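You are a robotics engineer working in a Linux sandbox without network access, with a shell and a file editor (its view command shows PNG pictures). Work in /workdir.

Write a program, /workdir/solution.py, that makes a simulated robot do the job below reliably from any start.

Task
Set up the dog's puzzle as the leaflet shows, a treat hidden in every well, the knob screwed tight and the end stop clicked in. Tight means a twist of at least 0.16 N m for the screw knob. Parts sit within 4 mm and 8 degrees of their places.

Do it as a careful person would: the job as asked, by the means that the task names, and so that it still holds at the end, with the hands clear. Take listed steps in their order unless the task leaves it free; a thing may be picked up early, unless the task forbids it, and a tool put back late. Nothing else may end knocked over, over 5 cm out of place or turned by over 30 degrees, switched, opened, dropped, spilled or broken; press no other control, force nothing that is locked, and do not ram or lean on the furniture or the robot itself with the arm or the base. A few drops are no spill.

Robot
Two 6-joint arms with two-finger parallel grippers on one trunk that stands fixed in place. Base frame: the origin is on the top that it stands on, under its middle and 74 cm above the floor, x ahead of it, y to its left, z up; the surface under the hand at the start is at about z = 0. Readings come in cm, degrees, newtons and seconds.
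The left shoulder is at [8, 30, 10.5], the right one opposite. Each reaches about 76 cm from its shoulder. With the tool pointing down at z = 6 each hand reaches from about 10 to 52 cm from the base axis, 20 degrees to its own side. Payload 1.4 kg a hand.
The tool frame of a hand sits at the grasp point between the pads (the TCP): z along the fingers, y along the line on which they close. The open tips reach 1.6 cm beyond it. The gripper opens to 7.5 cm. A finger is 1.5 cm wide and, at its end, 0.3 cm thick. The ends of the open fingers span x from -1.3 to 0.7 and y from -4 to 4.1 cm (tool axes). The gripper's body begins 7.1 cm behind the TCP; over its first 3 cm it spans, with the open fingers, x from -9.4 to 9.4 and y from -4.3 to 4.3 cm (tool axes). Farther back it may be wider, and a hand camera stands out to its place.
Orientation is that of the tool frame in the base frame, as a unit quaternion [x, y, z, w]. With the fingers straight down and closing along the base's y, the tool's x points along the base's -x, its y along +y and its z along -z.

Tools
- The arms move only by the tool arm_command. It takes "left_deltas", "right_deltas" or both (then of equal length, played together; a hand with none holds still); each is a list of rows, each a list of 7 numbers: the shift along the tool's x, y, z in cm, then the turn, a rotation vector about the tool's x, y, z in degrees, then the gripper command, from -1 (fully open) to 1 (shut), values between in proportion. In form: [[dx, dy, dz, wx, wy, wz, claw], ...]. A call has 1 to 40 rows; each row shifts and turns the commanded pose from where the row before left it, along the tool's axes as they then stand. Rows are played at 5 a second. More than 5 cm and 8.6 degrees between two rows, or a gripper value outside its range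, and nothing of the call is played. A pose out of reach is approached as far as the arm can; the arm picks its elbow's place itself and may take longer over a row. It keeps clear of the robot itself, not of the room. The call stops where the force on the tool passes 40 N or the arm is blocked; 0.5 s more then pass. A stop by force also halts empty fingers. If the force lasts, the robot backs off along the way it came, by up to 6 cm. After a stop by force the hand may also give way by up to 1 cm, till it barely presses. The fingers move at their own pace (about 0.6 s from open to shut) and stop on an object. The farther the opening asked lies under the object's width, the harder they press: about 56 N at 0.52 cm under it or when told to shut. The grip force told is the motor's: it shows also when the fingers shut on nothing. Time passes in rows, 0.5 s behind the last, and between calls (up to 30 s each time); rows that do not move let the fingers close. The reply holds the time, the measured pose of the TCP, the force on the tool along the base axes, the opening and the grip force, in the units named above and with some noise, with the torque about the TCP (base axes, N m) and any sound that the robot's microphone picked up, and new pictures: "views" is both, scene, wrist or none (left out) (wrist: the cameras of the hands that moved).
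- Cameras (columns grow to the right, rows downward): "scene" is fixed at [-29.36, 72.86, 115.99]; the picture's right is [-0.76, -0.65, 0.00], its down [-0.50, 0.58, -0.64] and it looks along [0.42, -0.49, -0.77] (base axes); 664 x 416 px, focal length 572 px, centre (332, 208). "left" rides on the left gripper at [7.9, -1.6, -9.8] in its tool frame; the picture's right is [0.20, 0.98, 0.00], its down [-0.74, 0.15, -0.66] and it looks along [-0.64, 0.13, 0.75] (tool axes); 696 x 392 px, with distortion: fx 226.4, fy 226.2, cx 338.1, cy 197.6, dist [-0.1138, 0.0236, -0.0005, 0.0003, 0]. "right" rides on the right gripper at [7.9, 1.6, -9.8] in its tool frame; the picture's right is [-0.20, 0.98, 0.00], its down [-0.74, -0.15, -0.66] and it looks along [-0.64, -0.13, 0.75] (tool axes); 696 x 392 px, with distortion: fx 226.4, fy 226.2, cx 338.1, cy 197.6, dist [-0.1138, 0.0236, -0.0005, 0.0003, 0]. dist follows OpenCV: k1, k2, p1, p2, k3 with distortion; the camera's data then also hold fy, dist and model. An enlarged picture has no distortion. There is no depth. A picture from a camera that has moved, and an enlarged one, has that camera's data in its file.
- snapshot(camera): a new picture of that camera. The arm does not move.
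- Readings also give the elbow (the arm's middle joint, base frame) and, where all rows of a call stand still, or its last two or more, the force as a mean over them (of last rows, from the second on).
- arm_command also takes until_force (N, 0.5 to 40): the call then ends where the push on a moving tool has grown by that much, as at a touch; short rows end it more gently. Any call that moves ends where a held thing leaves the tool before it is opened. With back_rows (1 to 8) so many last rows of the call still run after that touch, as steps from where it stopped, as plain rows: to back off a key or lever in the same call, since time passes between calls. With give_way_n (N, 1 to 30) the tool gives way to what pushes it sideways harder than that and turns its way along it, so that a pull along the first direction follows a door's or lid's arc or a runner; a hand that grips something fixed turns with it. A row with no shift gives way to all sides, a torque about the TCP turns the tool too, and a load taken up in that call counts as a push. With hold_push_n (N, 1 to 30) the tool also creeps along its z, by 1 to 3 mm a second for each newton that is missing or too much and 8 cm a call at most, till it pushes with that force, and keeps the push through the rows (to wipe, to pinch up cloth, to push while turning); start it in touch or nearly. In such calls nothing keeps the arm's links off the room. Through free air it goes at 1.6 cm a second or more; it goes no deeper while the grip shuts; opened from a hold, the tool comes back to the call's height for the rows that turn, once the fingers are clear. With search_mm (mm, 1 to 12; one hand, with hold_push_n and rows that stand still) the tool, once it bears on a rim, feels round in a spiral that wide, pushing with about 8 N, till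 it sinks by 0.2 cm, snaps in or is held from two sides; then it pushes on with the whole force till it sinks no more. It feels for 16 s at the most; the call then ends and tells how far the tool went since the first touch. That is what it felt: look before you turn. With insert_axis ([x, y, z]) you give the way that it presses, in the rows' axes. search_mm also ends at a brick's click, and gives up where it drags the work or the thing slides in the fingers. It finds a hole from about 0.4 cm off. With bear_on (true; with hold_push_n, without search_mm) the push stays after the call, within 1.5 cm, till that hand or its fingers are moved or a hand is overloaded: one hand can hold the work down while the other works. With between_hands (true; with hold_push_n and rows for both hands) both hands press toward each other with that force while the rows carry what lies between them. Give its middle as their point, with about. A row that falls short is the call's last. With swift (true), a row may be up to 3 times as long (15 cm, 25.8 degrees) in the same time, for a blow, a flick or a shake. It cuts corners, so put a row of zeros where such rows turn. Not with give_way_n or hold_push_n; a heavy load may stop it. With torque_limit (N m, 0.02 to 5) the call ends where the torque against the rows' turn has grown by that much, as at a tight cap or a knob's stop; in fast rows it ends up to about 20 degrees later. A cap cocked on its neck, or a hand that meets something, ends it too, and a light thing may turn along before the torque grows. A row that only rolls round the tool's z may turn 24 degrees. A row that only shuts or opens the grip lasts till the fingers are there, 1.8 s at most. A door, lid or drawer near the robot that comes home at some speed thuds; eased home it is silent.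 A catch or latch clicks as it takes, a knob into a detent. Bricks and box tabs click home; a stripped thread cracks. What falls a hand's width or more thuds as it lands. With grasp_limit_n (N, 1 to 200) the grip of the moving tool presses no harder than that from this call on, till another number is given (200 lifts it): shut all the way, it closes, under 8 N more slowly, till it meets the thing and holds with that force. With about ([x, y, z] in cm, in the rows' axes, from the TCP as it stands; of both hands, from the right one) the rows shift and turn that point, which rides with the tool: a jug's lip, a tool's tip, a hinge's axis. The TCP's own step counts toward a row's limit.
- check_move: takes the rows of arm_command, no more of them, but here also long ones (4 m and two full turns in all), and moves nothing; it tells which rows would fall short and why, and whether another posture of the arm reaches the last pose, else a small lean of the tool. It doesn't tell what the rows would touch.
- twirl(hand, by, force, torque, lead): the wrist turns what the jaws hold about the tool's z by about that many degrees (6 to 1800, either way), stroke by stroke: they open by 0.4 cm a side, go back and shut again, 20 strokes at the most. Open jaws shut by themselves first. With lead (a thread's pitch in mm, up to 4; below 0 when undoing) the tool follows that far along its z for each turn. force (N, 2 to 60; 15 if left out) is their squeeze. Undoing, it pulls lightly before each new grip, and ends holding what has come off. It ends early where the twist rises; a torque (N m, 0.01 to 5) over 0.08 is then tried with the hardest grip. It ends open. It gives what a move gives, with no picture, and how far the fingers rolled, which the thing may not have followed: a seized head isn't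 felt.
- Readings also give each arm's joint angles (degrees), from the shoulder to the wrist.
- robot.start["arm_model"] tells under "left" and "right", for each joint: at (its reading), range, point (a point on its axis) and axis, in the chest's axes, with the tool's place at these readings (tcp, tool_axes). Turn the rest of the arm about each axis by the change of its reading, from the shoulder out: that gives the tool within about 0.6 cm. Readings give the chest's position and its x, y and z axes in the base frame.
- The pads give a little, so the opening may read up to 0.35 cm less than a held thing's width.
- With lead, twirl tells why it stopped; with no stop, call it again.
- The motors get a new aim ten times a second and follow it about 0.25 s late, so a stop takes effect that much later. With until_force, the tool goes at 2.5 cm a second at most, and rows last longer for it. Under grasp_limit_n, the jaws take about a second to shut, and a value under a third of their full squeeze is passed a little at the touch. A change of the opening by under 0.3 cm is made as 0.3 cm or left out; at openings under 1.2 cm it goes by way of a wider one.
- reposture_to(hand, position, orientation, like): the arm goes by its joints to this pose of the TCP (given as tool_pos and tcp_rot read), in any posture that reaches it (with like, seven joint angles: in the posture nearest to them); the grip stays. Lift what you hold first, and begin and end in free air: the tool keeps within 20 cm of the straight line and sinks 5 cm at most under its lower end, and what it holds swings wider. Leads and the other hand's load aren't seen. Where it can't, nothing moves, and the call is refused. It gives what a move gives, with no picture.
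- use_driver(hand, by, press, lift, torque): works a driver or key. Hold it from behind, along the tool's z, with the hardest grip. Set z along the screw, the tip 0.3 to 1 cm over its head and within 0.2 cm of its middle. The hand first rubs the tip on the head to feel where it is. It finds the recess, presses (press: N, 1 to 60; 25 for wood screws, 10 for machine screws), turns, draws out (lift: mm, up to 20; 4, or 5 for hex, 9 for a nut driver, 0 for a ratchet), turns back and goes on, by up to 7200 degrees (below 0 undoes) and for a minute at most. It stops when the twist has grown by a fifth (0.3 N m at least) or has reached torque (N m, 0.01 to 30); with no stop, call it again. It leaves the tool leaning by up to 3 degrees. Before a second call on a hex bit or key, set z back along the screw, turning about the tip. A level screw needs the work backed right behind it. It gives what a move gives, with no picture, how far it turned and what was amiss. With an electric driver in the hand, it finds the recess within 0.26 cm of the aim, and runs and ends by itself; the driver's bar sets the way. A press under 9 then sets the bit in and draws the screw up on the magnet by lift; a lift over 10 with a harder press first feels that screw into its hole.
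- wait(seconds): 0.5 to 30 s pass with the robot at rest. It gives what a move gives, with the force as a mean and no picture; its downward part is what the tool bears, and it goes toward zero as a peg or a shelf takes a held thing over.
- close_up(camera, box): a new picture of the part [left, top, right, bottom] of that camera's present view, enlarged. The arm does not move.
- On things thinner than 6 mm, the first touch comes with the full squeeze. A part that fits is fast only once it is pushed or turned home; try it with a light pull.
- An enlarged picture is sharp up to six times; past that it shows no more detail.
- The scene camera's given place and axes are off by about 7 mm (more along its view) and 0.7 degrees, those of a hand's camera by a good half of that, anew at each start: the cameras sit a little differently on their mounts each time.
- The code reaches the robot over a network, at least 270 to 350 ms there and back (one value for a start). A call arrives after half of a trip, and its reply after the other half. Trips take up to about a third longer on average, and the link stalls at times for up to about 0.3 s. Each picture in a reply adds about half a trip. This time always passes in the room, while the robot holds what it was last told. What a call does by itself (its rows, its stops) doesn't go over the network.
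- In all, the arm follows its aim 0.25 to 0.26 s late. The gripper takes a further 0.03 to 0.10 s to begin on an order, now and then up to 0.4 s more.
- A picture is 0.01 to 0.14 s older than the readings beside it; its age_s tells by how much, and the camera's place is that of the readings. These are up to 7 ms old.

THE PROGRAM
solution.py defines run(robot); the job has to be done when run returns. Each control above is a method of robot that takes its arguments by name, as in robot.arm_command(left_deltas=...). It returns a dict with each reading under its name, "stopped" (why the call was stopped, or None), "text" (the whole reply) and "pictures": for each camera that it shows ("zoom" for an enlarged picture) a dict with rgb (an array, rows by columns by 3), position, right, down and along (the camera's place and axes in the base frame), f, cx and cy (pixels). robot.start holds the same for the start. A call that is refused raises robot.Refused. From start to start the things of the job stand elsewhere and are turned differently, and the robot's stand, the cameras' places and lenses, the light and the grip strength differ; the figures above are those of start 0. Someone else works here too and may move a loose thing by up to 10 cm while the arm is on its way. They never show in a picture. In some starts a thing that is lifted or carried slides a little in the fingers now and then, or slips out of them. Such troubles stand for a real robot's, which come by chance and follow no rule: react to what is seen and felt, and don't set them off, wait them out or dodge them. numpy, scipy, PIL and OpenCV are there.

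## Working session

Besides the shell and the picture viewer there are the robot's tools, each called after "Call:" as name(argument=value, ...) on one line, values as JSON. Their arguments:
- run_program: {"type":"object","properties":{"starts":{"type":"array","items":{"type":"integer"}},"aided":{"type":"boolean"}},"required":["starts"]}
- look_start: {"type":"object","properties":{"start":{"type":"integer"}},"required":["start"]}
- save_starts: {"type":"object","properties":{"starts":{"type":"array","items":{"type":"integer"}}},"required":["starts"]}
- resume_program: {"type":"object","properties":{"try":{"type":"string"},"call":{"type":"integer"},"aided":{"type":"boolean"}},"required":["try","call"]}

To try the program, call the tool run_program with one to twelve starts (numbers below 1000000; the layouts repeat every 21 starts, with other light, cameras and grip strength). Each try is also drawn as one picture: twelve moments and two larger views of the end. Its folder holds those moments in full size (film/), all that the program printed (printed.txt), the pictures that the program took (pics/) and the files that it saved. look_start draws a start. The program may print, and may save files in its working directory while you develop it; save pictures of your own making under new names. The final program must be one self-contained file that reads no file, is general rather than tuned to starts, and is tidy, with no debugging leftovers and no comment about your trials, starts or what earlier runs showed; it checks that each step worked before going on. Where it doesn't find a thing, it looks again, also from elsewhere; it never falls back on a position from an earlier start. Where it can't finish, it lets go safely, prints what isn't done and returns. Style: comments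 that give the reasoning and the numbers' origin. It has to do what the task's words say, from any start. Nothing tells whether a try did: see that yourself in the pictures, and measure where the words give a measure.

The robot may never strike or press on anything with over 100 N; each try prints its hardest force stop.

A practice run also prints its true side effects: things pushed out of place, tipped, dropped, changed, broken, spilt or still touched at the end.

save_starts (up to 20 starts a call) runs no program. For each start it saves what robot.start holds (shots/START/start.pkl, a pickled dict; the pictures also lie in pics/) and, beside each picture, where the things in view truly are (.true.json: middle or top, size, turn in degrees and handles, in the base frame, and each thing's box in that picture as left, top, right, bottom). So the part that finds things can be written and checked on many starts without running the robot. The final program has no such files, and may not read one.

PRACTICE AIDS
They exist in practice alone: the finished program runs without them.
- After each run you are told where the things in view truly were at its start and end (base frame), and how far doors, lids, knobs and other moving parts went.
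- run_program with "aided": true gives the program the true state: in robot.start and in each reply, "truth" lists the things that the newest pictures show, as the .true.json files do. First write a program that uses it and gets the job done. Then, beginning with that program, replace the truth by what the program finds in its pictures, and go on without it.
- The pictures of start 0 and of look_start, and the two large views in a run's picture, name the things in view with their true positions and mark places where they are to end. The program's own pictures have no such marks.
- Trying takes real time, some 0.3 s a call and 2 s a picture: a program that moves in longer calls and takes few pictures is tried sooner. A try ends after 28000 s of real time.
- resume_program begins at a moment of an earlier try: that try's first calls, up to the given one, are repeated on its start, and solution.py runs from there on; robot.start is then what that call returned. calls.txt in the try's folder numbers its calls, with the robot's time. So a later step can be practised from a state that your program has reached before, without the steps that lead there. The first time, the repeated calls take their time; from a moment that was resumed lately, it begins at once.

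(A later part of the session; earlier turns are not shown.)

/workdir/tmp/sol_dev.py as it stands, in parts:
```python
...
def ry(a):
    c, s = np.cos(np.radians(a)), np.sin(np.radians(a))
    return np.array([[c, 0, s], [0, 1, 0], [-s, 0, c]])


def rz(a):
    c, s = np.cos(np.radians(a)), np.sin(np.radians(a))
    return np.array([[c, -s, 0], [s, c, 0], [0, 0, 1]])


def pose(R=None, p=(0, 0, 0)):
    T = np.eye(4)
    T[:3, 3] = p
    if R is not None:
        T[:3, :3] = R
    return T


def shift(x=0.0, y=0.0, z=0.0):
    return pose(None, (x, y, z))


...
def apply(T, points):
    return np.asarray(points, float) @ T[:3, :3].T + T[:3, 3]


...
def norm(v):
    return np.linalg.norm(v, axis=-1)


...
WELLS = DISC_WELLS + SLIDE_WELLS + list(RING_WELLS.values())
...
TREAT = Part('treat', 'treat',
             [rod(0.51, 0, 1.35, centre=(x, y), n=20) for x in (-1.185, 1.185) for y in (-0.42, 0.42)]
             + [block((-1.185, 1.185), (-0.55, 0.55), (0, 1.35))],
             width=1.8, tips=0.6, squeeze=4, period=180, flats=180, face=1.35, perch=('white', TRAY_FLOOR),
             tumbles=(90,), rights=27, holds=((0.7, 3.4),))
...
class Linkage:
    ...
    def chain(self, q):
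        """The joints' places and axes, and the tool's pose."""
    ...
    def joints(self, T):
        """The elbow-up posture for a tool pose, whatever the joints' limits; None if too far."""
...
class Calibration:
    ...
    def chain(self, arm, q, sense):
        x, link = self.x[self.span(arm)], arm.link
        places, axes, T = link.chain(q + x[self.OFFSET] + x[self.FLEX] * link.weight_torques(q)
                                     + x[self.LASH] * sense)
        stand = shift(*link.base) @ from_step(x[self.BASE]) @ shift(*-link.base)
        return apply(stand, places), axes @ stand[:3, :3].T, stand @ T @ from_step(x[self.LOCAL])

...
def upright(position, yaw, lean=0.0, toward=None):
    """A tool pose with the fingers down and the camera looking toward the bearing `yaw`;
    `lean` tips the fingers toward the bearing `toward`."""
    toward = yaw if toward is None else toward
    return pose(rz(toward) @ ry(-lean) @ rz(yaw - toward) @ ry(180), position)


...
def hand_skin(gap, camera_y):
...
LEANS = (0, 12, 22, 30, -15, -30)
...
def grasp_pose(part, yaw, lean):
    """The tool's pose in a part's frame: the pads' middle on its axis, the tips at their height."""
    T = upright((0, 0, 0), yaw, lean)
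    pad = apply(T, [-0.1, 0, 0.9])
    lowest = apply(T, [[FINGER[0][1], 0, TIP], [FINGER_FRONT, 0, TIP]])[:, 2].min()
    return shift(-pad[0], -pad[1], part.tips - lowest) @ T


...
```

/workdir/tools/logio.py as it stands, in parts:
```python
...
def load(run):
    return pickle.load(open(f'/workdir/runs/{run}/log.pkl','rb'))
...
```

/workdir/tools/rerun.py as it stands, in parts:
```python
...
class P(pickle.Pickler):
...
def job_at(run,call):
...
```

```bash
cd /workdir && cat exp/guard.py; ls runs/014_start13; head -c 2500 runs/014_start13/printed.txt; cat tmp/gm.py; python3 - <<'E'
import sys; sys.path.insert(0,'/workdir/tools')
from rerun import *
job=job_at('015_start13',160)
for a in job.arms: print(a.name,a.link.base,a.link.stem,a.link.upper,a.link.fore,a.link.wrist,a.link.tip,a.link.low,a.link.high)
E
```

```text
def run(robot):
    job = Job(robot); out = []; first = True
    for arm in job.arms[1:]:
        arm.grip(3.6)
        now = arm.read_pose(arm.reply)
        for roll, lean, z in itertools.product((0, 25, -25, 50, -50, 75, -75, 100, -100), (0, -15, -30, 22), (2.6, 7)):
            lo, hi, why = 5.0, 21.0, ''
            for _ in range(7):
                r = (lo + hi) / 2
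                T = upright([arm.link.base[0] + r, arm.link.base[1], z], roll, lean)
                far = shift(x=10, z=3) @ T
                rows = [[*map(float, to_step(inv(a) @ b)), arm.claw] for a, b in ((now, far), (far, T))]
                rep = robot.check_move(**{arm.name + '_deltas': rows})
                if first: print(rep); first = False
                bad = 'short' in rep['text'] and 'no row' not in rep['text'].lower()
                if bad: lo, why = r, rep['text']
                else: hi = r
            out.append((roll, lean, z, hi, why))
    pickle.dump(out, open('guard.pkl', 'wb')); print(out[0])
calls.txt
film
film.png
guard.pkl
pics
printed.txt
solution.py
{'stopped': None, 'text': "right hand would fall short: row 2 (row 2: the arm would meet the robot's body; short by 3.1 cm and 0.0 degrees; no clear posture reaches the last pose from here; it does with the tool turned by [-11.0, 11.0, 0.0] degrees about the base axes)", 'right hand would fall short': "row 2 (row 2: the arm would meet the robot's body; short by 3.1 cm and 0.0 degrees; no clear posture reaches the last pose from here; it does with the tool turned by [-11.0, 11.0, 0.0] degrees about the base axes)", 'truth': [{'name': 'dog puzzle board', 'centre': [23.0, -1.6, 3.9], 'size': [38.0, 20.0, 7.9], 'yaw': -84.0, 'tilt': 0, 'foot_top_z': [0.0, 7.9]}, {'name': 'bone shaped treat', 'centre': [15.4, -34.2, 1.1], 'size': [3.4, 1.9, 1.4], 'yaw': 7.0, 'tilt': 0, 'foot_top_z': [0.4, 1.8]}, {'name': 'bone shaped treat', 'centre': [16.1, -39.0, 1.1], 'size': [3.4, 1.9, 1.4], 'yaw': 13.0, 'tilt': 0, 'foot_top_z': [0.4, 1.8]}, {'name': 'bone shaped treat', 'centre': [16.9, -43.8, 1.1], 'size': [3.4, 1.9, 1.4], 'yaw': 5.0, 'tilt': 0, 'foot_top_z': [0.4, 1.8]}, {'name': 'bone shaped treat', 'centre':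 [17.7, -48.7, 1.1], 'size': [3.4, 1.9, 1.4], 'yaw': 1.0, 'tilt': 0, 'foot_top_z': [0.4, 1.8]}, {'name': 'bone shaped treat', 'centre': [20.7, -33.3, 1.1], 'size': [3.4, 1.9, 1.4], 'yaw': 17.0, 'tilt': 0, 'foot_top_z': [0.4, 1.8]}, {'name': 'bone shaped treat', 'centre': [21.5, -38.2, 1.1], 'size': [3.4, 1.9, 1.4], 'yaw': 10.0, 'tilt': 0, 'foot_top_z': [0.4, 1.8]}, {'name': 'bone shaped treat', 'centre': [22.2, -43.0, 1.1], 'size': [3.4, 1.9, 1.4], 'yaw': 12.0, 'tilt': 0, 'foot_top_z': [0.4, 1.8]}, {'name': 'bone shaped treat', 'centre': [23.0, -47.8, 1.1], 'size': [3.4, 1.9, 1.4], 'yaw': 10.0, 'tilt': 0, 'foot_top_z': [0.4, 1.8]}, {'name': 'red stopper', 'centre': [41.5, -20.8, 2.0], 'size': [5.1, 5.1, 3.9], 'yaw': -9.0, 'tilt': 0, 'foot_top_z': [0.0, 3.9]}, {'name': 'yellow stopper', 'centre': [40.0, -13.5, 2.0], 'size': [5.1, 5.1, 3.9], 'yaw': -97.0, 'tilt': 0, 'foot_top_z': [0.0, 3.9]}, {'name': 'blue slide', 'centre': [42.4, 30.0, 1.6], 'size': [5.4, 5.0, 3.2], 'yaw': -93.0, 'tilt': 0, 'foot_top_z': [0.0, 3.2]}, {'name': 'orange slide', 'centre': [42.1, 20.1, 1.6], 'size': [5.4, 5.0, 3.2], 'yaw': -10.0, 'tilt': 0, 'foot_top_z': [0.0, 3.2]}, {'name': 'spacer ring', 'centre': [44.3, -6.2, 2.3], 'size': [3.2, 3.0, 0.5], 'yaw': -85.0, 'tilt': 0, 'foot_top_z': [2.0, 2.5]}, {'name': 'puzzle disc', 'centre': [23.6, 34.8, 1.4], 'size': [15.2, 15.2, 2.8], 'yaw': 173.0, import sys; sys.path.insert(0,'/workdir/tools')
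from dev import *
G=[]
def wire(im,v,P,col):
    Q=apply(inv(v.pose),P); c=v.pixels(Q[hull(Q)]); cv2.polylines(im,[c.astype(np.int32)],True,col,1)
for r,arm in (('008_start0','left'),('008_start13','right')):
    link=Linkage(load(r)[0][2],arm)
    for k,v in zooms(r):
        im=np.ascontiguousarray((255*(v.rgb/255)**.6).astype(np.uint8))
        if k['tag']=='grip':
            T=k['read']; s=-1 if arm=='left' else 1; q=link.joints(T); pl,ax,_=link.chain(q)
            wire(im,v,apply(T,block((-9,.2),(-4.5,4.5),(-9,-7))),(255,0,0))
            for g in(-1,1):
                wire(im,v,apply(T,block((-11,.8),(g*3.75,g*6.3),(-7.5,-5.3))),(0,255,0))
                wire(im,v,apply(T,np.array([[.7,g*3.75,1.6],[-.4,g*3.75,1.6],[-5.4,g*3.75,-5.3],[.7,g*6.2,-5.3]])),(0,255,255))
            wire(im,v,apply(T,turned((3,-9),(3,-15),centre=(-4.4,0))),(255,255,0))
            wire(im,v,apply(T,np.array([8.6,1.7*s,-10.7])+Rotation.random(200,random_state=0).apply([2,0,0])),(255,0,255))
            F=pose(np.c_[ax[3],np.cross(ax[4],ax[3]),ax[4]],pl[4]); wire(im,v,apply(F,turned((3.2,3),(3.2,-9))),(0,0,255))
            for p in pl[2:5]: cv2.circle(im,tuple(map(int,v.project(p))),4,(255,0,0),-1)
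        elif k['tag']=='mast':
            wire(im,v,turned((4.8,0),(4.8,3.5)),(255,0,0)); wire(im,v,turned((3.5,3.5),(3,10)),(0,255,0))
            wire(im,v,np.vstack([ring(2,9),ring(2,40,(-16,0))]),(0,255,255))
        else: continue
        G.append(cv2.resize(im,None,fx=.8,fy=.8,interpolation=cv2.INTER_AREA))
print(link.upper,link.fore,link.wrist,link.stem,link.tip,link.low,link.high,link.base)
sheet(G,3)
left [ 5.99 30.01 10.51] 2.000098790765123 26.405510788469897 25.227019245245756 7.4008461842101925 [ 4.406 -0.002 16.622] [-173.  -88.    2.  -88.  -88. -118.] [148. 118. 175.  88.  88. 118.]
right [  5.99 -29.99  10.51] 2.001424491246302 26.403675880452706 25.22980974957996 7.396966670087634 [ 4.408  0.002 16.632] [-148.  -88.    2.  -88.  -88. -118.] [173. 118. 175.  88.  88. 118.]
```

Call:
look_start(start=13)

```text
time: 0.0
left_tool_pos: [39.6, 29.51, 11.35]
left_tcp_rot: [-0.001, 1.0, -0.004, -0.01]
left_contact_force: [-0.3, 0.0, 0.4]
left_torque: [-0.01, 0.02, 0.01]
left_finger_gap: 7.49
left_grasp_force: 0.1
left_joint angles: [0.5, 25.3, 0.0, 76.4, 79.5, 89.6, 0.6]
left_elbow: [19.32, 29.89, 34.4]
right_tool_pos: [21.8, -51.13, 11.9]
right_tcp_rot: [0.001, 1.0, -0.002, -0.004]
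right_contact_force: [-0.6, 0.4, -0.1]
right_torque: [0.0, 0.01, 0.0]
right_finger_gap: 7.49
right_grasp_force: 0.0
right_joint angles: [-46.0, 4.6, 0.0, 101.3, 74.3, 90.5, -45.9]
right_elbow: [8.78, -32.91, 36.8]
chest position: [-0.01, 0.01, 10.51]
chest axes: [[1.0, 0.0, 0.0], [0.0, 1.0, 0.0], [0.0, 0.0, 1.0]]
pictures: runs/016_start13/pics/000_scene.png, runs/016_start13/pics/000_right.png, runs/016_start13/pics/000_left.png
```

View /workdir/runs/016_start13/pics/000_scene.png

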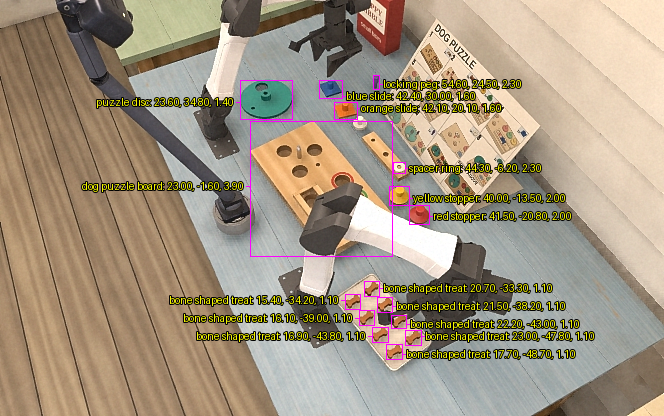

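```bash
cd /workdir && python3 - <<'E'
import pickle,sys
sys.path.insert(0,'/workdir/tools')
from rerun import *
job=job_at('015_start13',160); arm=job.arms[1]
for roll,lean,z,r,why in pickle.load(open('runs/014_start13/guard.pkl','rb')):
    T=upright([arm.link.base[0]+r,arm.link.base[1],z],roll,lean); q=arm.link.joints(T)
    tips,body=hand_skin(3.6,1.6); P=apply(T,np.vstack([tips,body])); d=norm(P[:,:2]-arm.link.base[:2]); k=d.argmin()
    print(roll,lean,z,'r %.1f'%r,'d %.1f'%d[k],'h %.1f'%P[k,2],'pt',np.vstack([tips,body])[k].round(1),'q',q.round(0),why[37:75])
E
```

```text
0 0 2.6 r 16.0 d 6.7 h 14.8 pt [  9.4   0.1 -12.2] q [ -0. -11. 137.  53.  -0.  -0.] ow 2: the arm would meet the robot's b
0 0 7 r 13.6 d 4.3 h 19.2 pt [  9.4   0.1 -12.2] q [ -0. -20. 133.  66.  -0.  -0.] ow 2: the arm would meet the robot's b
0 -15 2.6 r 13.0 d 6.5 h 14.6 pt [  9.4   0.1 -10. ] q [ -0.  -1. 134.  62.   0.  -0.] ow 2: the arm would meet the robot's b
0 -15 7 r 10.2 d 3.8 h 19.0 pt [  9.4   0.1 -10. ] q [ -0. -12. 132.  74.   0.  -0.] ow 2: the arm would meet the robot's b
0 -30 2.6 r 9.9 d 6.8 h 15.9 pt [  9.4   0.1 -10. ] q [ -0.   8. 133.  69.   0.  -0.] ow 2: the arm would meet the robot's b
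0 -30 7 r 21.0 d 17.9 h 20.3 pt [  9.4   0.1 -10. ] q [-0. 25. 99. 86.  0. -0.]  (row 1: joint 4 at its end (1 is at t
0 22 2.6 r 20.1 d 6.9 h 10.4 pt [  9.4   0.1 -12.2] q [ -0. -24. 146.  35.  -0.  -0.] ow 2: the arm would meet the robot's b
0 22 7 r 19.1 d 5.9 h 14.8 pt [  9.4   0.1 -12.2] q [ -0. -29. 139.  48.  -0.  -0.] ow 2: the arm would meet the robot's b
25 0 2.6 r 15.8 d 6.5 h 14.8 pt [  9.4   2.4 -12.2] q [  5. -12. 138.  54.  -0. -20.] ow 2: the arm would meet the robot's b
25 0 7 r 13.5 d 4.4 h 19.2 pt [  9.4   2.4 -12.2] q [  6. -21. 134.  67.  -0. -19.] ow 2: the arm would meet the robot's b
25 -15 2.6 r 13.4 d 6.6 h 14.6 pt [  9.4   2.4 -10. ] q [ 10.  -2. 134.  62.   4. -15.] ow 2: the arm would meet the robot's b
25 -15 7 r 10.4 d 3.6 h 19.0 pt [  9.4   2.4 -10. ] q [ 11. -13. 133.  74.   4. -13.] ow 2: the arm would meet the robot's b
25 -30 2.6 r 10.4 d 6.6 h 15.9 pt [  9.4   2.4 -10. ] q [ 13.   8. 133.  68.   6. -10.] ow 2: the arm would meet the robot's b
25 -30 7 r 21.0 d 17.2 h 20.3 pt [  9.4   2.4 -10. ] q [  9.  23. 102.  84.   8. -14.]  (row 1: joint 4 at its end (1 is at t
25 22 2.6 r 19.1 d 7.0 h 10.4 pt [  9.4   2.4 -12.2] q [ -3. -25. 147.  39. -10. -26.] ow 2: the arm would meet the robot's b
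25 22 7 r 17.8 d 5.9 h 14.8 pt [  9.4   2.4 -12.2] q [ -3. -32. 140.  52. -10. -27.] ow 2: the arm would meet the robot's b
-25 0 2.6 r 11.1 d 4.9 h 14.8 pt [  9.4   0.1 -12.2] q [ -7. -24. 146.  58.   0.  18.] ow 2: the arm would meet the robot's b
-25 0 7 r 8.2 d 3.6 h 19.2 pt [  7.8   0.1 -12.2] q [ -9. -34. 141.  73.   0.  16.] ow 2: the arm would meet the robot's b
-25 -15 2.6 r 8.5 d 3.9 h 14.6 pt [  9.4   0.1 -10. ] q [-13. -13. 144.  64.  -3.  12.] ow 2: the arm would meet the robot's b
-25 -15 7 r 7.5 d 3.3 h 19.0 pt [  9.4   0.1 -10. ] q [-13. -20. 138.  76.  -3.  11.] ow 2: the arm would meet the robot's b
-25 -30 2.6 r 7.4 d 4.8 h 15.9 pt [  9.4   0.1 -10. ] q [-16.   2. 140.  68.  -5.   8.] ow 2: the arm would meet the robot's b
-25 -30 7 r 21.0 d 18.3 h 20.3 pt [  9.4   0.1 -10. ] q [ -9.  23. 102.  84.  -8.  14.]  (row 1: joint 4 at its end (1 is at t
-25 22 2.6 r 13.9 d 6.0 h 8.3 pt [  9.4   0.1 -10. ] q [  4. -41. 154.  48.  11.  28.] ow 2: the arm would meet the robot's b
-25 22 7 r 9.9 d 4.5 h 13.6 pt [  7.1   0.1 -10. ] q [  7. -53. 146.  68.  11.  30.] ow 2: the arm would meet the robot's b
50 0 2.6 r 11.1 d 6.2 h 14.8 pt [  7.1   2.4 -12.2] q [ 14. -26. 148.  59.  -0. -36.] ow 2: the arm would meet the robot's b
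50 0 7 r 9.9 d 5.3 h 19.2 pt [  7.1   2.4 -12.2] q [ 15. -32. 140.  72.  -0. -35.] ow 2: the arm would meet the robot's b
50 -15 2.6 r 11.2 d 6.3 h 14.6 pt [  9.4   2.4 -10. ] q [ 21. -10. 142.  62.   7. -28.] ow 2: the arm would meet the robot's b
50 -15 7 r 8.6 d 4.3 h 21.2 pt [  9.4   2.4 -12.2] q [ 25. -20. 138.  76.   6. -24.] ow 2: the arm would meet the robot's b
50 -30 2.6 r 10.5 d 6.8 h 15.9 pt [  9.4   2.4 -10. ] q [ 27.   5. 137.  66.  11. -20.] ow 2: the arm would meet the robot's b
50 -30 7 r 8.5 d 4.8 h 20.3 pt [  9.4   2.4 -10. ] q [ 30.  -5. 135.  79.  10. -18.] ow 2: the arm would meet the robot's b
50 22 2.6 r 11.5 d 5.1 h 10.6 pt [ 0.9  4.8 -9. ] q [ -9. -44. 154.  59. -19. -57.] ow 2: the arm would meet the robot's b
50 22 7 r 11.4 d 5.0 h 15.0 pt [ 0.9  4.8 -9. ] q [ -9. -45. 144.  69. -19. -57.] ow 2: the arm would meet the robot's b
-50 0 2.6 r 10.1 d 6.3 h 11.6 pt [ 0.9 -4.8 -9. ] q [-15. -29. 149.  60.   0.  35.] ow 2: the arm would meet the robot's b
-50 0 7 r 9.9 d 6.1 h 16.0 pt [ 0.9 -4.8 -9. ] q [-15. -32. 140.  72.   0.  35.] ow 2: the arm would meet the robot's b
-50 -15 2.6 r 8.0 d 5.7 h 1.2 pt [ 0.7 -2.1  1.6] q [-26. -18. 147.  64.  -6.  23.] ow 2: the arm would meet the robot's b
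-50 -15 7 r 8.8 d 6.5 h 5.6 pt [ 0.7 -2.1  1.6] q [-25. -20. 138.  76.  -6.  25.] ow 2: the arm would meet the robot's b
-50 -30 2.6 r 6.1 d 3.6 h 1.6 pt [ 0.7 -2.1  1.6] q [-34.  -3. 145.  67.  -8.  14.] ow 2: the arm would meet the robot's b
-50 -30 7 r 8.0 d 5.5 h 6.0 pt [ 0.7 -2.1  1.6] q [-30.  -6. 136.  79. -10.  17.] ow 2: the arm would meet the robot's b
-50 22 2.6 r 11.9 d 5.5 h 10.6 pt [ 0.9 -4.8 -9. ] q [  9. -43. 153.  58.  19.  57.] ow 2: the arm would meet the robot's b
-50 22 7 r 11.1 d 4.7 h 15.0 pt [ 0.9 -4.8 -9. ] q [ 10. -45. 144.  70.  19.  58.] ow 2: the arm would meet the robot's b
75 0 2.6 r 10.9 d 6.0 h 11.6 pt [ 0.9  4.8 -9. ] q [ 20. -31. 150.  61.  -0. -55.] ow 2: the arm would meet the robot's b
75 0 7 r 10.4 d 5.5 h 16.0 pt [ 0.9  4.8 -9. ] q [ 20. -34. 141.  73.  -0. -55.] ow 2: the arm would meet the robot's b
75 -15 2.6 r 10.0 d 6.0 h 9.5 pt [ 0.9  4.8 -6.9] q [ 34. -19. 148.  63.  10. -40.] ow 2: the arm would meet the robot's b
75 -15 7 r 9.8 d 5.8 h 13.9 pt [ 0.9  4.8 -6.9] q [ 35. -24. 140.  75.  10. -39.] ow 2: the arm would meet the robot's b
75 -30 2.6 r 8.9 d 6.0 h 8.2 pt [ 0.9  4.5 -5.9] q [ 44.  -4. 146.  65.  15. -27.] ow 2: the arm would meet the robot's b
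75 -30 7 r 8.9 d 6.0 h 12.6 pt [ 0.9  4.5 -5.9] q [ 44. -10. 139.  78.  15. -27.] ow 2: the arm would meet the robot's b
75 22 2.6 r 11.2 d 6.1 h 8.7 pt [ 0.9  4.8 -6.9] q [-11. -38. 151.  65. -22. -86.] ow 2: the arm would meet the robot's b
75 22 7 r 11.1 d 6.0 h 13.1 pt [ 0.9  4.8 -6.9] q [-11. -39. 142.  76. -22. -86.] ow 2: the arm would meet the robot's b
-75 0 2.6 r 11.0 d 6.1 h 11.6 pt [ 0.9 -4.8 -9. ] q [-19. -31. 150.  61.   0.  56.] ow 2: the arm would meet the robot's b
-75 0 7 r 10.5 d 5.6 h 16.0 pt [ 0.9 -4.8 -9. ] q [-20. -34. 141.  73.   0.  55.] ow 2: the arm would meet the robot's b
-75 -15 2.6 r 10.0 d 6.0 h 9.5 pt [ 0.9 -4.8 -6.9] q [-34. -19. 148.  63. -10.  40.] ow 2: the arm would meet the robot's b
-75 -15 7 r 9.9 d 5.9 h 13.9 pt [ 0.9 -4.8 -6.9] q [-34. -23. 140.  75. -10.  40.] ow 2: the arm would meet the robot's b
-75 -30 2.6 r 8.5 d 5.7 h 8.2 pt [ 0.9 -4.5 -5.9] q [-45.  -5. 146.  65. -14.  26.] ow 2: the arm would meet the robot's b
-75 -30 7 r 9.1 d 6.3 h 12.6 pt [ 0.9 -4.5 -5.9] q [-44. -10. 139.  77. -15.  28.] ow 2: the arm would meet the robot's b
-75 22 2.6 r 11.5 d 6.3 h 9.2 pt [-0.  -4.8 -7.1] q [ 11. -37. 151.  64.  22.  85.] ow 2: the arm would meet the robot's b
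-75 22 7 r 11.0 d 5.8 h 13.6 pt [-0.  -4.8 -7.1] q [ 11. -39. 142.  76.  22.  86.] ow 2: the arm would meet the robot's b
100 0 2.6 r 11.4 d 6.4 h 11.6 pt [-1.9  4.8 -9. ] q [ 22. -35. 151.  64.  -0. -78.] ow 2: the arm would meet the robot's b
100 0 7 r 10.5 d 5.5 h 16.0 pt [-1.9  4.8 -9. ] q [ 24. -39. 143.  76.  -0. -76.] ow 2: the arm would meet the robot's b
100 -15 2.6 r 10.9 d 5.9 h 11.5 pt [ 0.9  4.8 -9. ] q [ 42. -27. 152.  63.  13. -57.] ow 2: the arm would meet the robot's b
100 -15 7 r 10.5 d 5.6 h 15.9 pt [ 0.9  4.8 -9. ] q [ 43. -31. 144.  76.  13. -56.] ow 2: the arm would meet the robot's b
100 -30 2.6 r 10.4 d 5.5 h 9.0 pt [ 0.9  4.8 -6.9] q [ 55. -11. 151.  63.  21. -41.] ow 2: the arm would meet the robot's b
100 -30 7 r 10.4 d 5.5 h 13.4 pt [ 0.9  4.8 -6.9] q [ 55. -18. 144.  76.  21. -41.] ow 2: the arm would meet the robot's b
100 22 2.6 r 11.5 d 6.5 h 13.1 pt [-5.7  4.8 -9. ] q [ -10.  -30.  149.   70.  -21. -112.] ow 2: the arm would meet the robot's b
100 22 7 r 10.4 d 5.4 h 15.2 pt [-4.7  4.8 -6.9] q [ -11.  -35.  141.   83.  -20. -113.] ow 2: the arm would meet the robot's b
-100 0 2.6 r 11.6 d 6.6 h 11.6 pt [-1.9 -4.8 -9. ] q [-22. -34. 151.  63.   0.  78.] ow 2: the arm would meet the robot's b
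-100 0 7 r 10.6 d 5.7 h 16.0 pt [-1.9 -4.8 -9. ] q [-24. -39. 143.  76.   0.  76.] ow 2: the arm would meet the robot's b
-100 -15 2.6 r 11.2 d 6.3 h 9.4 pt [-0.  -4.8 -7.1] q [-41. -26. 152.  62. -13.  58.] ow 2: the arm would meet the robot's b
-100 -15 7 r 10.8 d 5.8 h 13.8 pt [-0.  -4.8 -7.1] q [-42. -30. 143.  75. -13.  57.] ow 2: the arm would meet the robot's b
-100 -30 2.6 r 10.8 d 5.8 h 9.0 pt [ 0.9 -4.8 -6.9] q [-54. -11. 150.  62. -21.  42.] ow 2: the arm would meet the robot's b
-100 -30 7 r 10.6 d 5.7 h 13.4 pt [ 0.9 -4.8 -6.9] q [-55. -17. 144.  76. -21.  41.] ow 2: the arm would meet the robot's b
-100 22 2.6 r 11.4 d 6.4 h 13.1 pt [-5.7 -4.8 -9. ] q [ 10. -31. 149.  70.  21. 112.] ow 2: the arm would meet the robot's b
-100 22 7 r 10.4 d 5.4 h 15.2 pt [-4.7 -4.8 -6.9] q [ 11. -35. 141.  83.  20. 113.] ow 2: the arm would meet the robot's b
```

```bash
cd /workdir && cat > tmp/t15.py <<'E'
import pickle,sys
sys.path.insert(0,'/workdir/tools')
from rerun import *
from scipy.optimize import least_squares
job=job_at('015_start13',160); arm=job.arms[1]
D=[]
for roll,lean,z,r,why in pickle.load(open('runs/014_start13/guard.pkl','rb')):
    if 'meet' not in why or r>20.9: continue
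    T=upright([arm.link.base[0]+r-.06,arm.link.base[1],z],roll,lean); q=arm.link.joints(T)
    D.append((roll,lean,z,r,T,q,arm.link.chain(q)))
def seg(P,a,b):
    t=np.clip((P-a)@(b-a)/((b-a)@(b-a)),0,1); return norm(P-a-t[:,None]*(b-a))
tips,body=hand_skin(3.6,1.6); cam=body[:,0]>1.5
if __name__=='__main__':
  for roll,lean,z,r,T,q,(pl,ax,_) in D:
    out=[]
    for name,pts in (('tips',tips),('body',body[~cam]),('cam',body[cam])):
        P=apply(T,pts); L=(P-arm.link.base)@rz(q[0])
        out.append('%s col %.1f up %.1f'%(name,seg(P,pl[0]*[1,1,0],pl[0]).min(),seg(P,pl[1],pl[2]).min()))
    c=(apply(T,[8.6,1.6,-10.7])-pl[1])@rz(q[0])@ry(q[1])
    print(roll,lean,z,'r %.1f'%r,' | '.join(out),'cam in upper',c.round(1))
E
python3 tmp/t15.py
```

```text
0 0 2.6 r 16.0 tips col 15.3 up 13.5 | body col 15.0 up 13.1 | cam col 6.9 up 4.9 cam in upper [5.8 1.6 1.8]
0 0 7 r 13.6 tips col 13.0 up 11.0 | body col 13.0 up 11.1 | cam col 7.7 up 4.3 cam in upper [5.2 1.6 5.8]
0 -15 2.6 r 13.0 tips col 12.0 up 12.1 | body col 13.7 up 11.9 | cam col 7.7 up 4.6 cam in upper [5.5 1.6 4.5]
0 -15 7 r 10.2 tips col 9.3 up 8.3 | body col 11.3 up 9.3 | cam col 9.3 up 3.5 cam in upper [4.5 1.6 8.3]
0 -30 2.6 r 9.9 tips col 8.6 up 10.2 | body col 12.1 up 10.4 | cam col 8.6 up 3.9 cam in upper [4.9 1.6 6.4]
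0 22 2.6 r 20.1 tips col 17.2 up 15.4 | body col 15.7 up 13.8 | cam col 6.8 up 4.8 cam in upper [ 5.1  1.6 -3.6]
0 22 7 r 19.1 tips col 16.3 up 14.4 | body col 15.5 up 13.6 | cam col 7.0 up 5.2 cam in upper [6.  1.6 0.3]
25 0 2.6 r 15.8 tips col 13.7 up 11.9 | body col 13.4 up 11.5 | cam col 6.8 up 5.0 cam in upper [ 5.5 -2.9  1.7]
25 0 7 r 13.5 tips col 11.7 up 9.7 | body col 11.6 up 9.7 | cam col 7.8 up 4.5 cam in upper [ 5.1 -2.7  5.8]
25 -15 2.6 r 13.4 tips col 11.5 up 11.2 | body col 12.8 up 11.0 | cam col 7.7 up 4.7 cam in upper [ 5.5 -2.2  4.5]
25 -15 7 r 10.4 tips col 8.6 up 7.4 | body col 10.3 up 8.4 | cam col 9.2 up 3.4 cam in upper [ 4.3 -1.8  8.3]
25 -30 2.6 r 10.4 tips col 8.3 up 9.7 | body col 11.5 up 9.9 | cam col 8.5 up 3.8 cam in upper [ 4.8 -1.3  6.4]
25 22 2.6 r 19.1 tips col 14.8 up 13.1 | body col 13.5 up 11.5 | cam col 7.0 up 5.3 cam in upper [ 4.6 -3.2 -3.5]
25 22 7 r 17.8 tips col 13.6 up 11.7 | body col 12.9 up 11.2 | cam col 6.7 up 5.1 cam in upper [ 5.4 -3.3  0.4]
-25 0 2.6 r 11.1 tips col 9.3 up 7.6 | body col 9.1 up 7.3 | cam col 5.2 up 4.4 cam in upper [2.3 5.5 2. ]
-25 0 7 r 8.2 tips col 6.7 up 4.8 | body col 7.0 up 5.2 | cam col 7.4 up 4.2 cam in upper [2.6 5.2 6.9]
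-25 -15 2.6 r 8.5 tips col 6.7 up 6.9 | body col 8.4 up 6.7 | cam col 5.6 up 3.4 cam in upper [2.2 4.6 4.3]
-25 -15 7 r 7.5 tips col 5.8 up 4.8 | body col 7.8 up 5.9 | cam col 8.9 up 3.6 cam in upper [3.2 4.4 8.5]
-25 -30 2.6 r 7.4 tips col 5.3 up 7.3 | body col 8.8 up 7.2 | cam col 7.2 up 3.1 cam in upper [3.  3.9 5.8]
-25 22 2.6 r 13.9 tips col 9.7 up 8.3 | body col 8.4 up 6.6 | cam col 5.9 up 5.0 cam in upper [ 0.8  6.2 -2.3]
-25 22 7 r 9.9 tips col 6.3 up 4.7 | body col 6.1 up 4.5 | cam col 5.4 up 4.7 cam in upper [1.6 6.5 3.2]
50 0 2.6 r 11.1 tips col 7.7 up 6.0 | body col 7.2 up 5.3 | cam col 6.5 up 5.5 cam in upper [ 2.  -6.4  2.1]
50 0 7 r 9.9 tips col 6.7 up 4.8 | body col 6.6 up 4.8 | cam col 8.3 up 6.0 cam in upper [ 3.4 -6.2  6.3]
50 -15 2.6 r 11.2 tips col 8.9 up 7.4 | body col 8.8 up 7.0 | cam col 7.5 up 5.6 cam in upper [ 3.6 -5.3  4.1]
50 -15 7 r 8.6 tips col 6.3 up 4.5 | body col 6.9 up 5.1 | cam col 9.1 up 4.6 cam in upper [ 3.2 -4.5  8.5]
50 -30 2.6 r 10.5 tips col 7.9 up 8.1 | body col 9.5 up 7.9 | cam col 8.6 up 4.9 cam in upper [ 4.3 -4.1  6. ]
50 -30 7 r 8.5 tips col 5.9 up 5.1 | body col 8.1 up 6.0 | cam col 10.5 up 3.9 cam in upper [ 3.7 -3.4  9.8]
50 22 2.6 r 11.5 tips col 6.3 up 5.1 | body col 5.1 up 3.1 | cam col 7.1 up 6.3 cam in upper [ 0.4 -7.6 -2.1]
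50 22 7 r 11.4 tips col 6.5 up 4.7 | body col 6.0 up 4.3 | cam col 7.6 up 6.8 cam in upper [ 3.4 -7.7  1.1]
-50 0 2.6 r 10.1 tips col 6.7 up 5.1 | body col 6.3 up 4.4 | cam col 8.1 up 7.3 cam in upper [2.8 8.8 1.6]
-50 0 7 r 9.9 tips col 6.7 up 4.8 | body col 6.6 up 4.8 | cam col 10.0 up 8.3 cam in upper [5.  8.8 5.4]
-50 -15 2.6 r 8.0 tips col 5.7 up 4.7 | body col 6.0 up 4.3 | cam col 7.2 up 5.8 cam in upper [2.1 7.2 4.2]
-50 -15 7 r 8.8 tips col 6.4 up 4.6 | body col 7.0 up 5.2 | cam col 10.5 up 7.2 cam in upper [4.6 7.5 8. ]
-50 -30 2.6 r 6.1 tips col 3.6 up 5.0 | body col 6.1 up 4.8 | cam col 6.9 up 4.3 cam in upper [1.8 5.5 5.6]
-50 -30 7 r 8.0 tips col 5.4 up 4.6 | body col 7.7 up 5.7 | cam col 11.3 up 6.0 cam in upper [4.5 6.2 9.6]
-50 22 2.6 r 11.9 tips col 6.7 up 5.4 | body col 5.4 up 3.5 | cam col 9.5 up 8.4 cam in upper [ 2.7  9.3 -4.2]
-50 22 7 r 11.1 tips col 6.2 up 4.4 | body col 5.8 up 4.1 | cam col 9.6 up 8.6 cam in upper [ 5.2  9.3 -0.8]
75 0 2.6 r 10.9 tips col 6.5 up 5.0 | body col 6.0 up 4.2 | cam col 9.4 up 8.7 cam in upper [ 3.1 -9.8  1.4]
75 0 7 r 10.4 tips col 6.3 up 4.5 | body col 6.2 up 4.6 | cam col 10.9 up 9.5 cam in upper [ 5.2 -9.7  5.1]
75 -15 2.6 r 10.0 tips col 6.3 up 4.9 | body col 5.9 up 4.1 | cam col 8.2 up 7.1 cam in upper [ 2.5 -8.   4.1]
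75 -15 7 r 9.8 tips col 6.3 up 4.5 | body col 6.3 up 4.5 | cam col 10.7 up 7.8 cam in upper [ 4.3 -7.9  8. ]
75 -30 2.6 r 8.9 tips col 6.0 up 5.0 | body col 6.0 up 4.5 | cam col 7.6 up 5.3 cam in upper [ 2.1 -5.9  5.5]
75 -30 7 r 8.9 tips col 6.0 up 4.2 | body col 6.3 up 4.4 | cam col 10.7 up 6.0 cam in upper [ 3.5 -5.9  9.6]
75 22 2.6 r 11.2 tips col 6.6 up 5.2 | body col 6.0 up 4.3 | cam col 11.2 up 10.0 cam in upper [ 4.4 -9.7 -5. ]
75 22 7 r 11.1 tips col 6.5 up 4.6 | body col 6.4 up 4.5 | cam col 11.6 up 10.3 cam in upper [ 7.  -9.7 -1.6]
-75 0 2.6 r 11.0 tips col 6.7 up 5.1 | body col 6.1 up 4.3 | cam col 11.7 up 10.7 cam in upper [ 5.5 11.6 -0.1]
-75 0 7 r 10.5 tips col 6.4 up 4.6 | body col 6.3 up 4.7 | cam col 12.8 up 11.6 cam in upper [ 7.5 11.6  3.6]
-75 -15 2.6 r 10.0 tips col 6.3 up 4.9 | body col 5.9 up 4.1 | cam col 10.5 up 9.4 cam in upper [ 4.4 10.4  3.4]
-75 -15 7 r 9.9 tips col 6.4 up 4.6 | body col 6.4 up 4.7 | cam col 12.6 up 10.2 cam in upper [ 6.3 10.4  7.1]
-75 -30 2.6 r 8.5 tips col 5.7 up 4.7 | body col 5.7 up 4.2 | cam col 9.3 up 7.4 cam in upper [3.4 8.4 5.4]
-75 -30 7 r 9.1 tips col 6.3 up 4.5 | body col 6.5 up 4.6 | cam col 12.4 up 8.6 cam in upper [5.3 8.7 9.3]
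-75 22 2.6 r 11.5 tips col 6.8 up 5.4 | body col 6.3 up 4.3 | cam col 12.8 up 11.1 cam in upper [ 7.2  9.9 -7. ]
-75 22 7 r 11.0 tips col 6.4 up 4.5 | body col 6.3 up 4.4 | cam col 13.4 up 11.9 cam in upper [ 9.4  9.9 -3.6]
100 0 2.6 r 11.4 tips col 7.2 up 5.6 | body col 6.3 up 4.4 | cam col 12.7 up 11.3 cam in upper [  5.7 -12.4  -0.6]
100 0 7 r 10.5 tips col 6.6 up 4.8 | body col 6.8 up 5.2 | cam col 13.6 up 12.6 cam in upper [  7.5 -12.2   3.2]
100 -15 2.6 r 10.9 tips col 6.5 up 5.4 | body col 5.9 up 4.3 | cam col 10.9 up 10.0 cam in upper [  3.6 -11.1   3.4]
100 -15 7 r 10.5 tips col 6.4 up 4.8 | body col 6.4 up 5.0 | cam col 12.8 up 10.8 cam in upper [  5.7 -10.9   7.1]
100 -30 2.6 r 10.4 tips col 5.9 up 5.1 | body col 5.4 up 4.0 | cam col 9.4 up 7.6 cam in upper [ 2.3 -8.8  5.3]
100 -30 7 r 10.4 tips col 6.1 up 4.8 | body col 6.0 up 4.5 | cam col 12.0 up 8.6 cam in upper [ 4.2 -8.8  9.2]
100 22 2.6 r 11.5 tips col 7.6 up 5.8 | body col 6.5 up 4.6 | cam col 14.6 up 12.8 cam in upper [ 9.6 -9.8 -7.1]
100 22 7 r 10.4 tips col 6.9 up 5.0 | body col 6.8 up 5.3 | cam col 14.7 up 13.2 cam in upper [10.8 -9.8 -3.7]
-100 0 2.6 r 11.6 tips col 7.4 up 5.9 | body col 6.6 up 4.7 | cam col 13.8 up 12.3 cam in upper [ 8.6 13.1 -2.5]
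-100 0 7 r 10.6 tips col 6.7 up 4.9 | body col 6.9 up 5.3 | cam col 15.2 up 13.8 cam in upper [10.1 13.   1.1]
-100 -15 2.6 r 11.2 tips col 6.8 up 5.8 | body col 6.2 up 4.6 | cam col 12.9 up 11.3 cam in upper [ 6.5 12.9  2. ]
-100 -15 7 r 10.8 tips col 6.6 up 5.0 | body col 6.6 up 5.1 | cam col 14.6 up 12.9 cam in upper [ 8.3 12.8  5.7]
-100 -30 2.6 r 10.8 tips col 6.3 up 5.4 | body col 5.8 up 4.3 | cam col 11.8 up 10.3 cam in upper [ 4.9 11.3  4.8]
-100 -30 7 r 10.6 tips col 6.3 up 5.0 | body col 6.3 up 4.7 | cam col 13.9 up 11.1 cam in upper [ 6.6 11.2  8.5]
-100 22 2.6 r 11.4 tips col 7.5 up 5.7 | body col 6.4 up 4.5 | cam col 15.2 up 13.3 cam in upper [12.1  8.7 -8.6]
-100 22 7 r 10.4 tips col 6.9 up 5.0 | body col 6.8 up 5.3 | cam col 16.1 up 14.5 cam in upper [13.2  8.6 -5.5]
```

```bash
cd /workdir && cat tmp/t_plan.py | head -60; cat > tmp/t16.py <<'E'
from t15 import *
import json,glob
def guard(arm,T,gap):
    q=arm.link.joints(T)
    if q is None or (q<arm.link.low+3).any() or (q>arm.link.high-3).any(): return None
    qq=arm.link.joints(shift(z=3)@T)
    if qq is None or (qq<arm.link.low+3).any() or (qq>arm.link.high-3).any(): return None
    pl=arm.link.chain(q)[0]; tips,body=hand_skin(gap,1.6*arm.link.sign); P=apply(T,np.vstack([tips,body]))
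    return min(seg(P,pl[1],pl[2]).min(),seg(P,pl[0]*[1,1,0],pl[1]).min())
for s in range(20):
    tr=[]
    for f in glob.glob(f'/workdir/shots/{s}/pics/*.true.json'):
        j=json.load(open(f)); tr+=j if isinstance(j,list) else j['things']
    b=next(t for t in tr if 'board' in t['name']); B=pose(rz(b['yaw']),[*b['centre'][:2],0])
    T={tuple(t['centre']):t for t in tr if 'treat' in t['name'] and 'centre' in t}
    out=[]
    for name,P,gap in [('w%d'%(k+1),B@shift(*w,1.7),2.6) for k,w in enumerate(WELLS)]+[('t%s'%(c[:2],),pose(rz(t['yaw']),[*c[:2],.4]),3.6) for c,t in T.items()]:
        best=max([(d,l,a.name[0]) for a in job.arms for y in (0,180) for l in LEANS if (d:=guard(a,P@grasp_pose(TREAT,y,l),gap))] or [(0,0,'')])
        if best[0]<6.5: out.append('%s %.1f %d %s'%(name,*best))
    print(s,len(T),b['centre'][:2],out)
E
cd tmp; python3 t16.py
```

```text
import sys,time,json,types; sys.path.insert(0,'/workdir/tools')
from dev import *
def world_of(st):
    D=pickle.load(open(f'/workdir/shots/{st}/start.pkl','rb')); W=World()
    tr=[]
    for c in('scene','left','right'):
        for t in json.load(open(f'/workdir/shots/{st}/pics/000_{c}.true.json'))['things']:
            if 'centre' in t and not any(t['name']==u['name'] and t['centre']==u['centre'] for u in tr): tr.append(t)
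    b=[t for t in tr if 'board' in t['name']][0]
    W.calibration.reset_board(*b['centre'][:2],b['yaw'],.1)
    R=types.SimpleNamespace(start=D); arms=[Arm(R,n,W.calibration) for n in('left','right')]
    for t in tr:
        for p in PARTS:
            if p.name in t['name']: W.loose.append(Thing(p,pose(rz(t['yaw']),[*t['centre'][:2],t['foot_top_z'][0]])))
    W.note_table(View(D['pictures']['scene']))
    for a in arms: W.note_table(a.view(D['pictures'][a.name]))
    return W,arms,tr
if __name__=='__main__':
  for st in map(int,sys.argv[1:]):
    W,arms,tr=world_of(st); W.bare[:]|=COARSE.points[...,0]<58; P=Planner(W,arms); out=[]; t0=time.time()
    for g in GOALS:
        ts=[t for t in W.loose if t.part is g.part]
        pc=P.goal_costs(g)
        if not ts: out.append(f'{g.name[:6]}:?{pc.min():.0f}'); continue
        t=min(ts,key=lambda t:(P.pick_costs(t)+pc).min()) 
        p=P.plan(t,pc)
        out.append(f"{g.name[:6]}:{p.arm.name[0]}{lean_of(p.grasp@pose(ry(180))):.0f}/{p.cost:.0f}"+('' if p.halfway is None else f'R{p.halfway[:2,3]}'))
        W.loose.remove(t); W.placed.append(Thing(g.part,g.pose))
    print(st,W.calibration.x[:3],'%.0fs'%(time.time()-t0),' '.join(out),flush=True)Traceback (most recent call last):
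  File "/workdir/tmp/t16.py", line 1, in <module>
    from t15 import *
  File "/workdir/tmp/t15.py", line 7, in <module>
    for roll,lean,z,r,why in pickle.load(open('runs/014_start13/guard.pkl','rb')):
                                         ~~~~^^^^^^^^^^^^^^^^^^^^^^^^^^^^^^^^^^^
FileNotFoundError: [Errno 2] No such file or directory: 'runs/014_start13/guard.pkl'
```

```bash
cd /workdir && PYTHONPATH=tmp python3 tmp/t16.py
```

```text
Traceback (most recent call last):
  File "/workdir/tmp/t16.py", line 1, in <module>
    from t15 import *
  File "/workdir/tmp/t15.py", line 3, in <module>
    from rerun import *
  File "/workdir/tools/rerun.py", line 2, in <module>
    from dev import *
  File "/workdir/tools/dev.py", line 3, in <module>
    from logio import *
  File "/workdir/tools/logio.py", line 1, in <module>
    import pickle,cv2,numpy as np
ModuleNotFoundError: No module named 'cv2'
```

```bash
cd /workdir && sed -n 400,445p runs/015_start11/dbg.txt | cut -c1-230
```

```text
[358 766]     update 218/238 surprise 3.2 [-0.02 -0.07  0.   -0.04 -0.03  0.02]
[359 766]     see_board None
[359 766]     measure #45 orange slide 31/34 step [-0.06 -0.    0.08  0.3   0.13 -0.08] z 3.38 vs truth (array([ 0.07, -0.14,  0.08]), -0.2, 0)
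[359 766]     blend [-0.06 -0.    0.04  0.18  0.04 -0.07] surprise 0.3
[359 766]     SEAT orange slide 31/34 [0.06 0.   0.04 0.18 0.04 0.07] filled 0.5635401 disc 0.83 of 48
[359 766]     shows_seated True
[359 766] GOAL end stop
[359 766]   plan end stop [46.6 16.6  0. ] tilt 0 ('left', 'cost 2.7 lean 22') None
[362 780]     see_board None
[363 780]     measure #46 end stop 158/158 step [-0.07  0.02  0.09  0.03 -0.1   0.  ] z 0.09 vs truth None
[363 780]     blend [ 0.05 -0.01  0.02  0.   -0.   -0.  ] surprise 0.3
[363 780]   plan end stop [46.5 16.3  0. ] tilt 0 ('left', 'cost 2.2 lean 22') None
[365 785]     align [ 0.01 -0.01  0.03]
[367 788]     grip (0, 45) gap 1.68 force 36.6
[370 795]     update 83/86 surprise 5.4 [-0.07  0.05  0.01 -0.02  0.05  0.03]
[371 795]     see_board None
[371 795]     measure #47 end stop 117/139 step [-0.05  0.01  0.07  0.08 -0.91  0.02] z 4.13 vs truth None
[371 795]     blend [-0.    0.    0.02 -0.01 -0.14 -0.  ] surprise 1.0
[375 802]     align [ 0.   -0.12  0.27]
[376 804]     sink to 2.40 got 2.76 off [-0.02  0.04] F [-2.  4. -2.] gap 1.68
[376 804]     RIM end stop 3.3 missed 0 IN [-0.04 -0.02]
[377 808]     FOLLOW {'free': False, 'until_force': 20} tool [14.01 -4.88  5.93] [-2.  2. 11.] 
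[378 814]     FOLLOW {'free': False, 'until_force': 30} tool [13.96 -4.9   5.82] [-1.  1. 16.] 
[379 822]     FOLLOW {'free': False, 'until_force': 36} tool [13.98 -4.91  5.87] [-3. 10. 15.] 
[379 822] SETBACK it doesn't click
[379 822]   recover left 1.68 end stop
[382 832]     see_board None
[382 832]     measure #48 end stop 130/143 step [-0.07  0.02  0.03  0.28  0.05  0.01] z 1.35 vs truth None
[382 832]     blend [-0.03  0.01 -0.    0.04  0.05  0.  ] surprise 0.3
[383 834]     align [-0.28 -0.06 -0.12]
[384 836]     sink to -0.20 got 0.17 off [-0.05  0.03] F [-2. -0.  5.] gap 1.68
[384 836]     release at [-58.07  -6.48   0.17] [-2. -0.  5.]
[386 838]     grip (2.6799999999999997,) gap 2.68 force 0.0
[387 840]   plan end stop [23.9 54.   0.2] tilt 0 ('left', 'cost 2.2 lean 22') None
[389 842]     see_board None
[390 842]     measure #49 end stop 158/161 step [-0.07 -0.21  0.23  0.08 -0.16  0.  ] z 0.23 vs truth None
[390 842]     blend [ 0.06  0.12  0.06  0.   -0.    0.01] surprise 2.3
[390 842]   plan end stop [24.  54.1  0.1] tilt 0 ('left', 'cost 2.2 lean 22') None
[392 846]     align [ 0.05 -0.   -0.03]
[394 849]     grip (0, 45) gap 1.68 force 44.8
[397 859]     update 116/118 surprise 12.4 [-0.06  0.07  0.01 -0.08 -0.03  0.16]
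[398 859]     update 85/85 surprise 4.2 [ 0.   -0.01  0.   -0.09 -0.06  0.06]
[398 859]     measure #50 end stop 98/132 step [-0.05 -0.06  0.19  0.8  -0.64  0.  ] z 5.62 vs truth None
[398 859]     blend [-0.    0.03  0.08  0.13 -0.06  0.  ] surprise 2.8
[401 864]     align [0.01 0.02 0.25]
[402 866]     sink to 2.40 got 2.96 off [-0.11 -0.11] F [ 0. -1.  1.] gap 1.68
```

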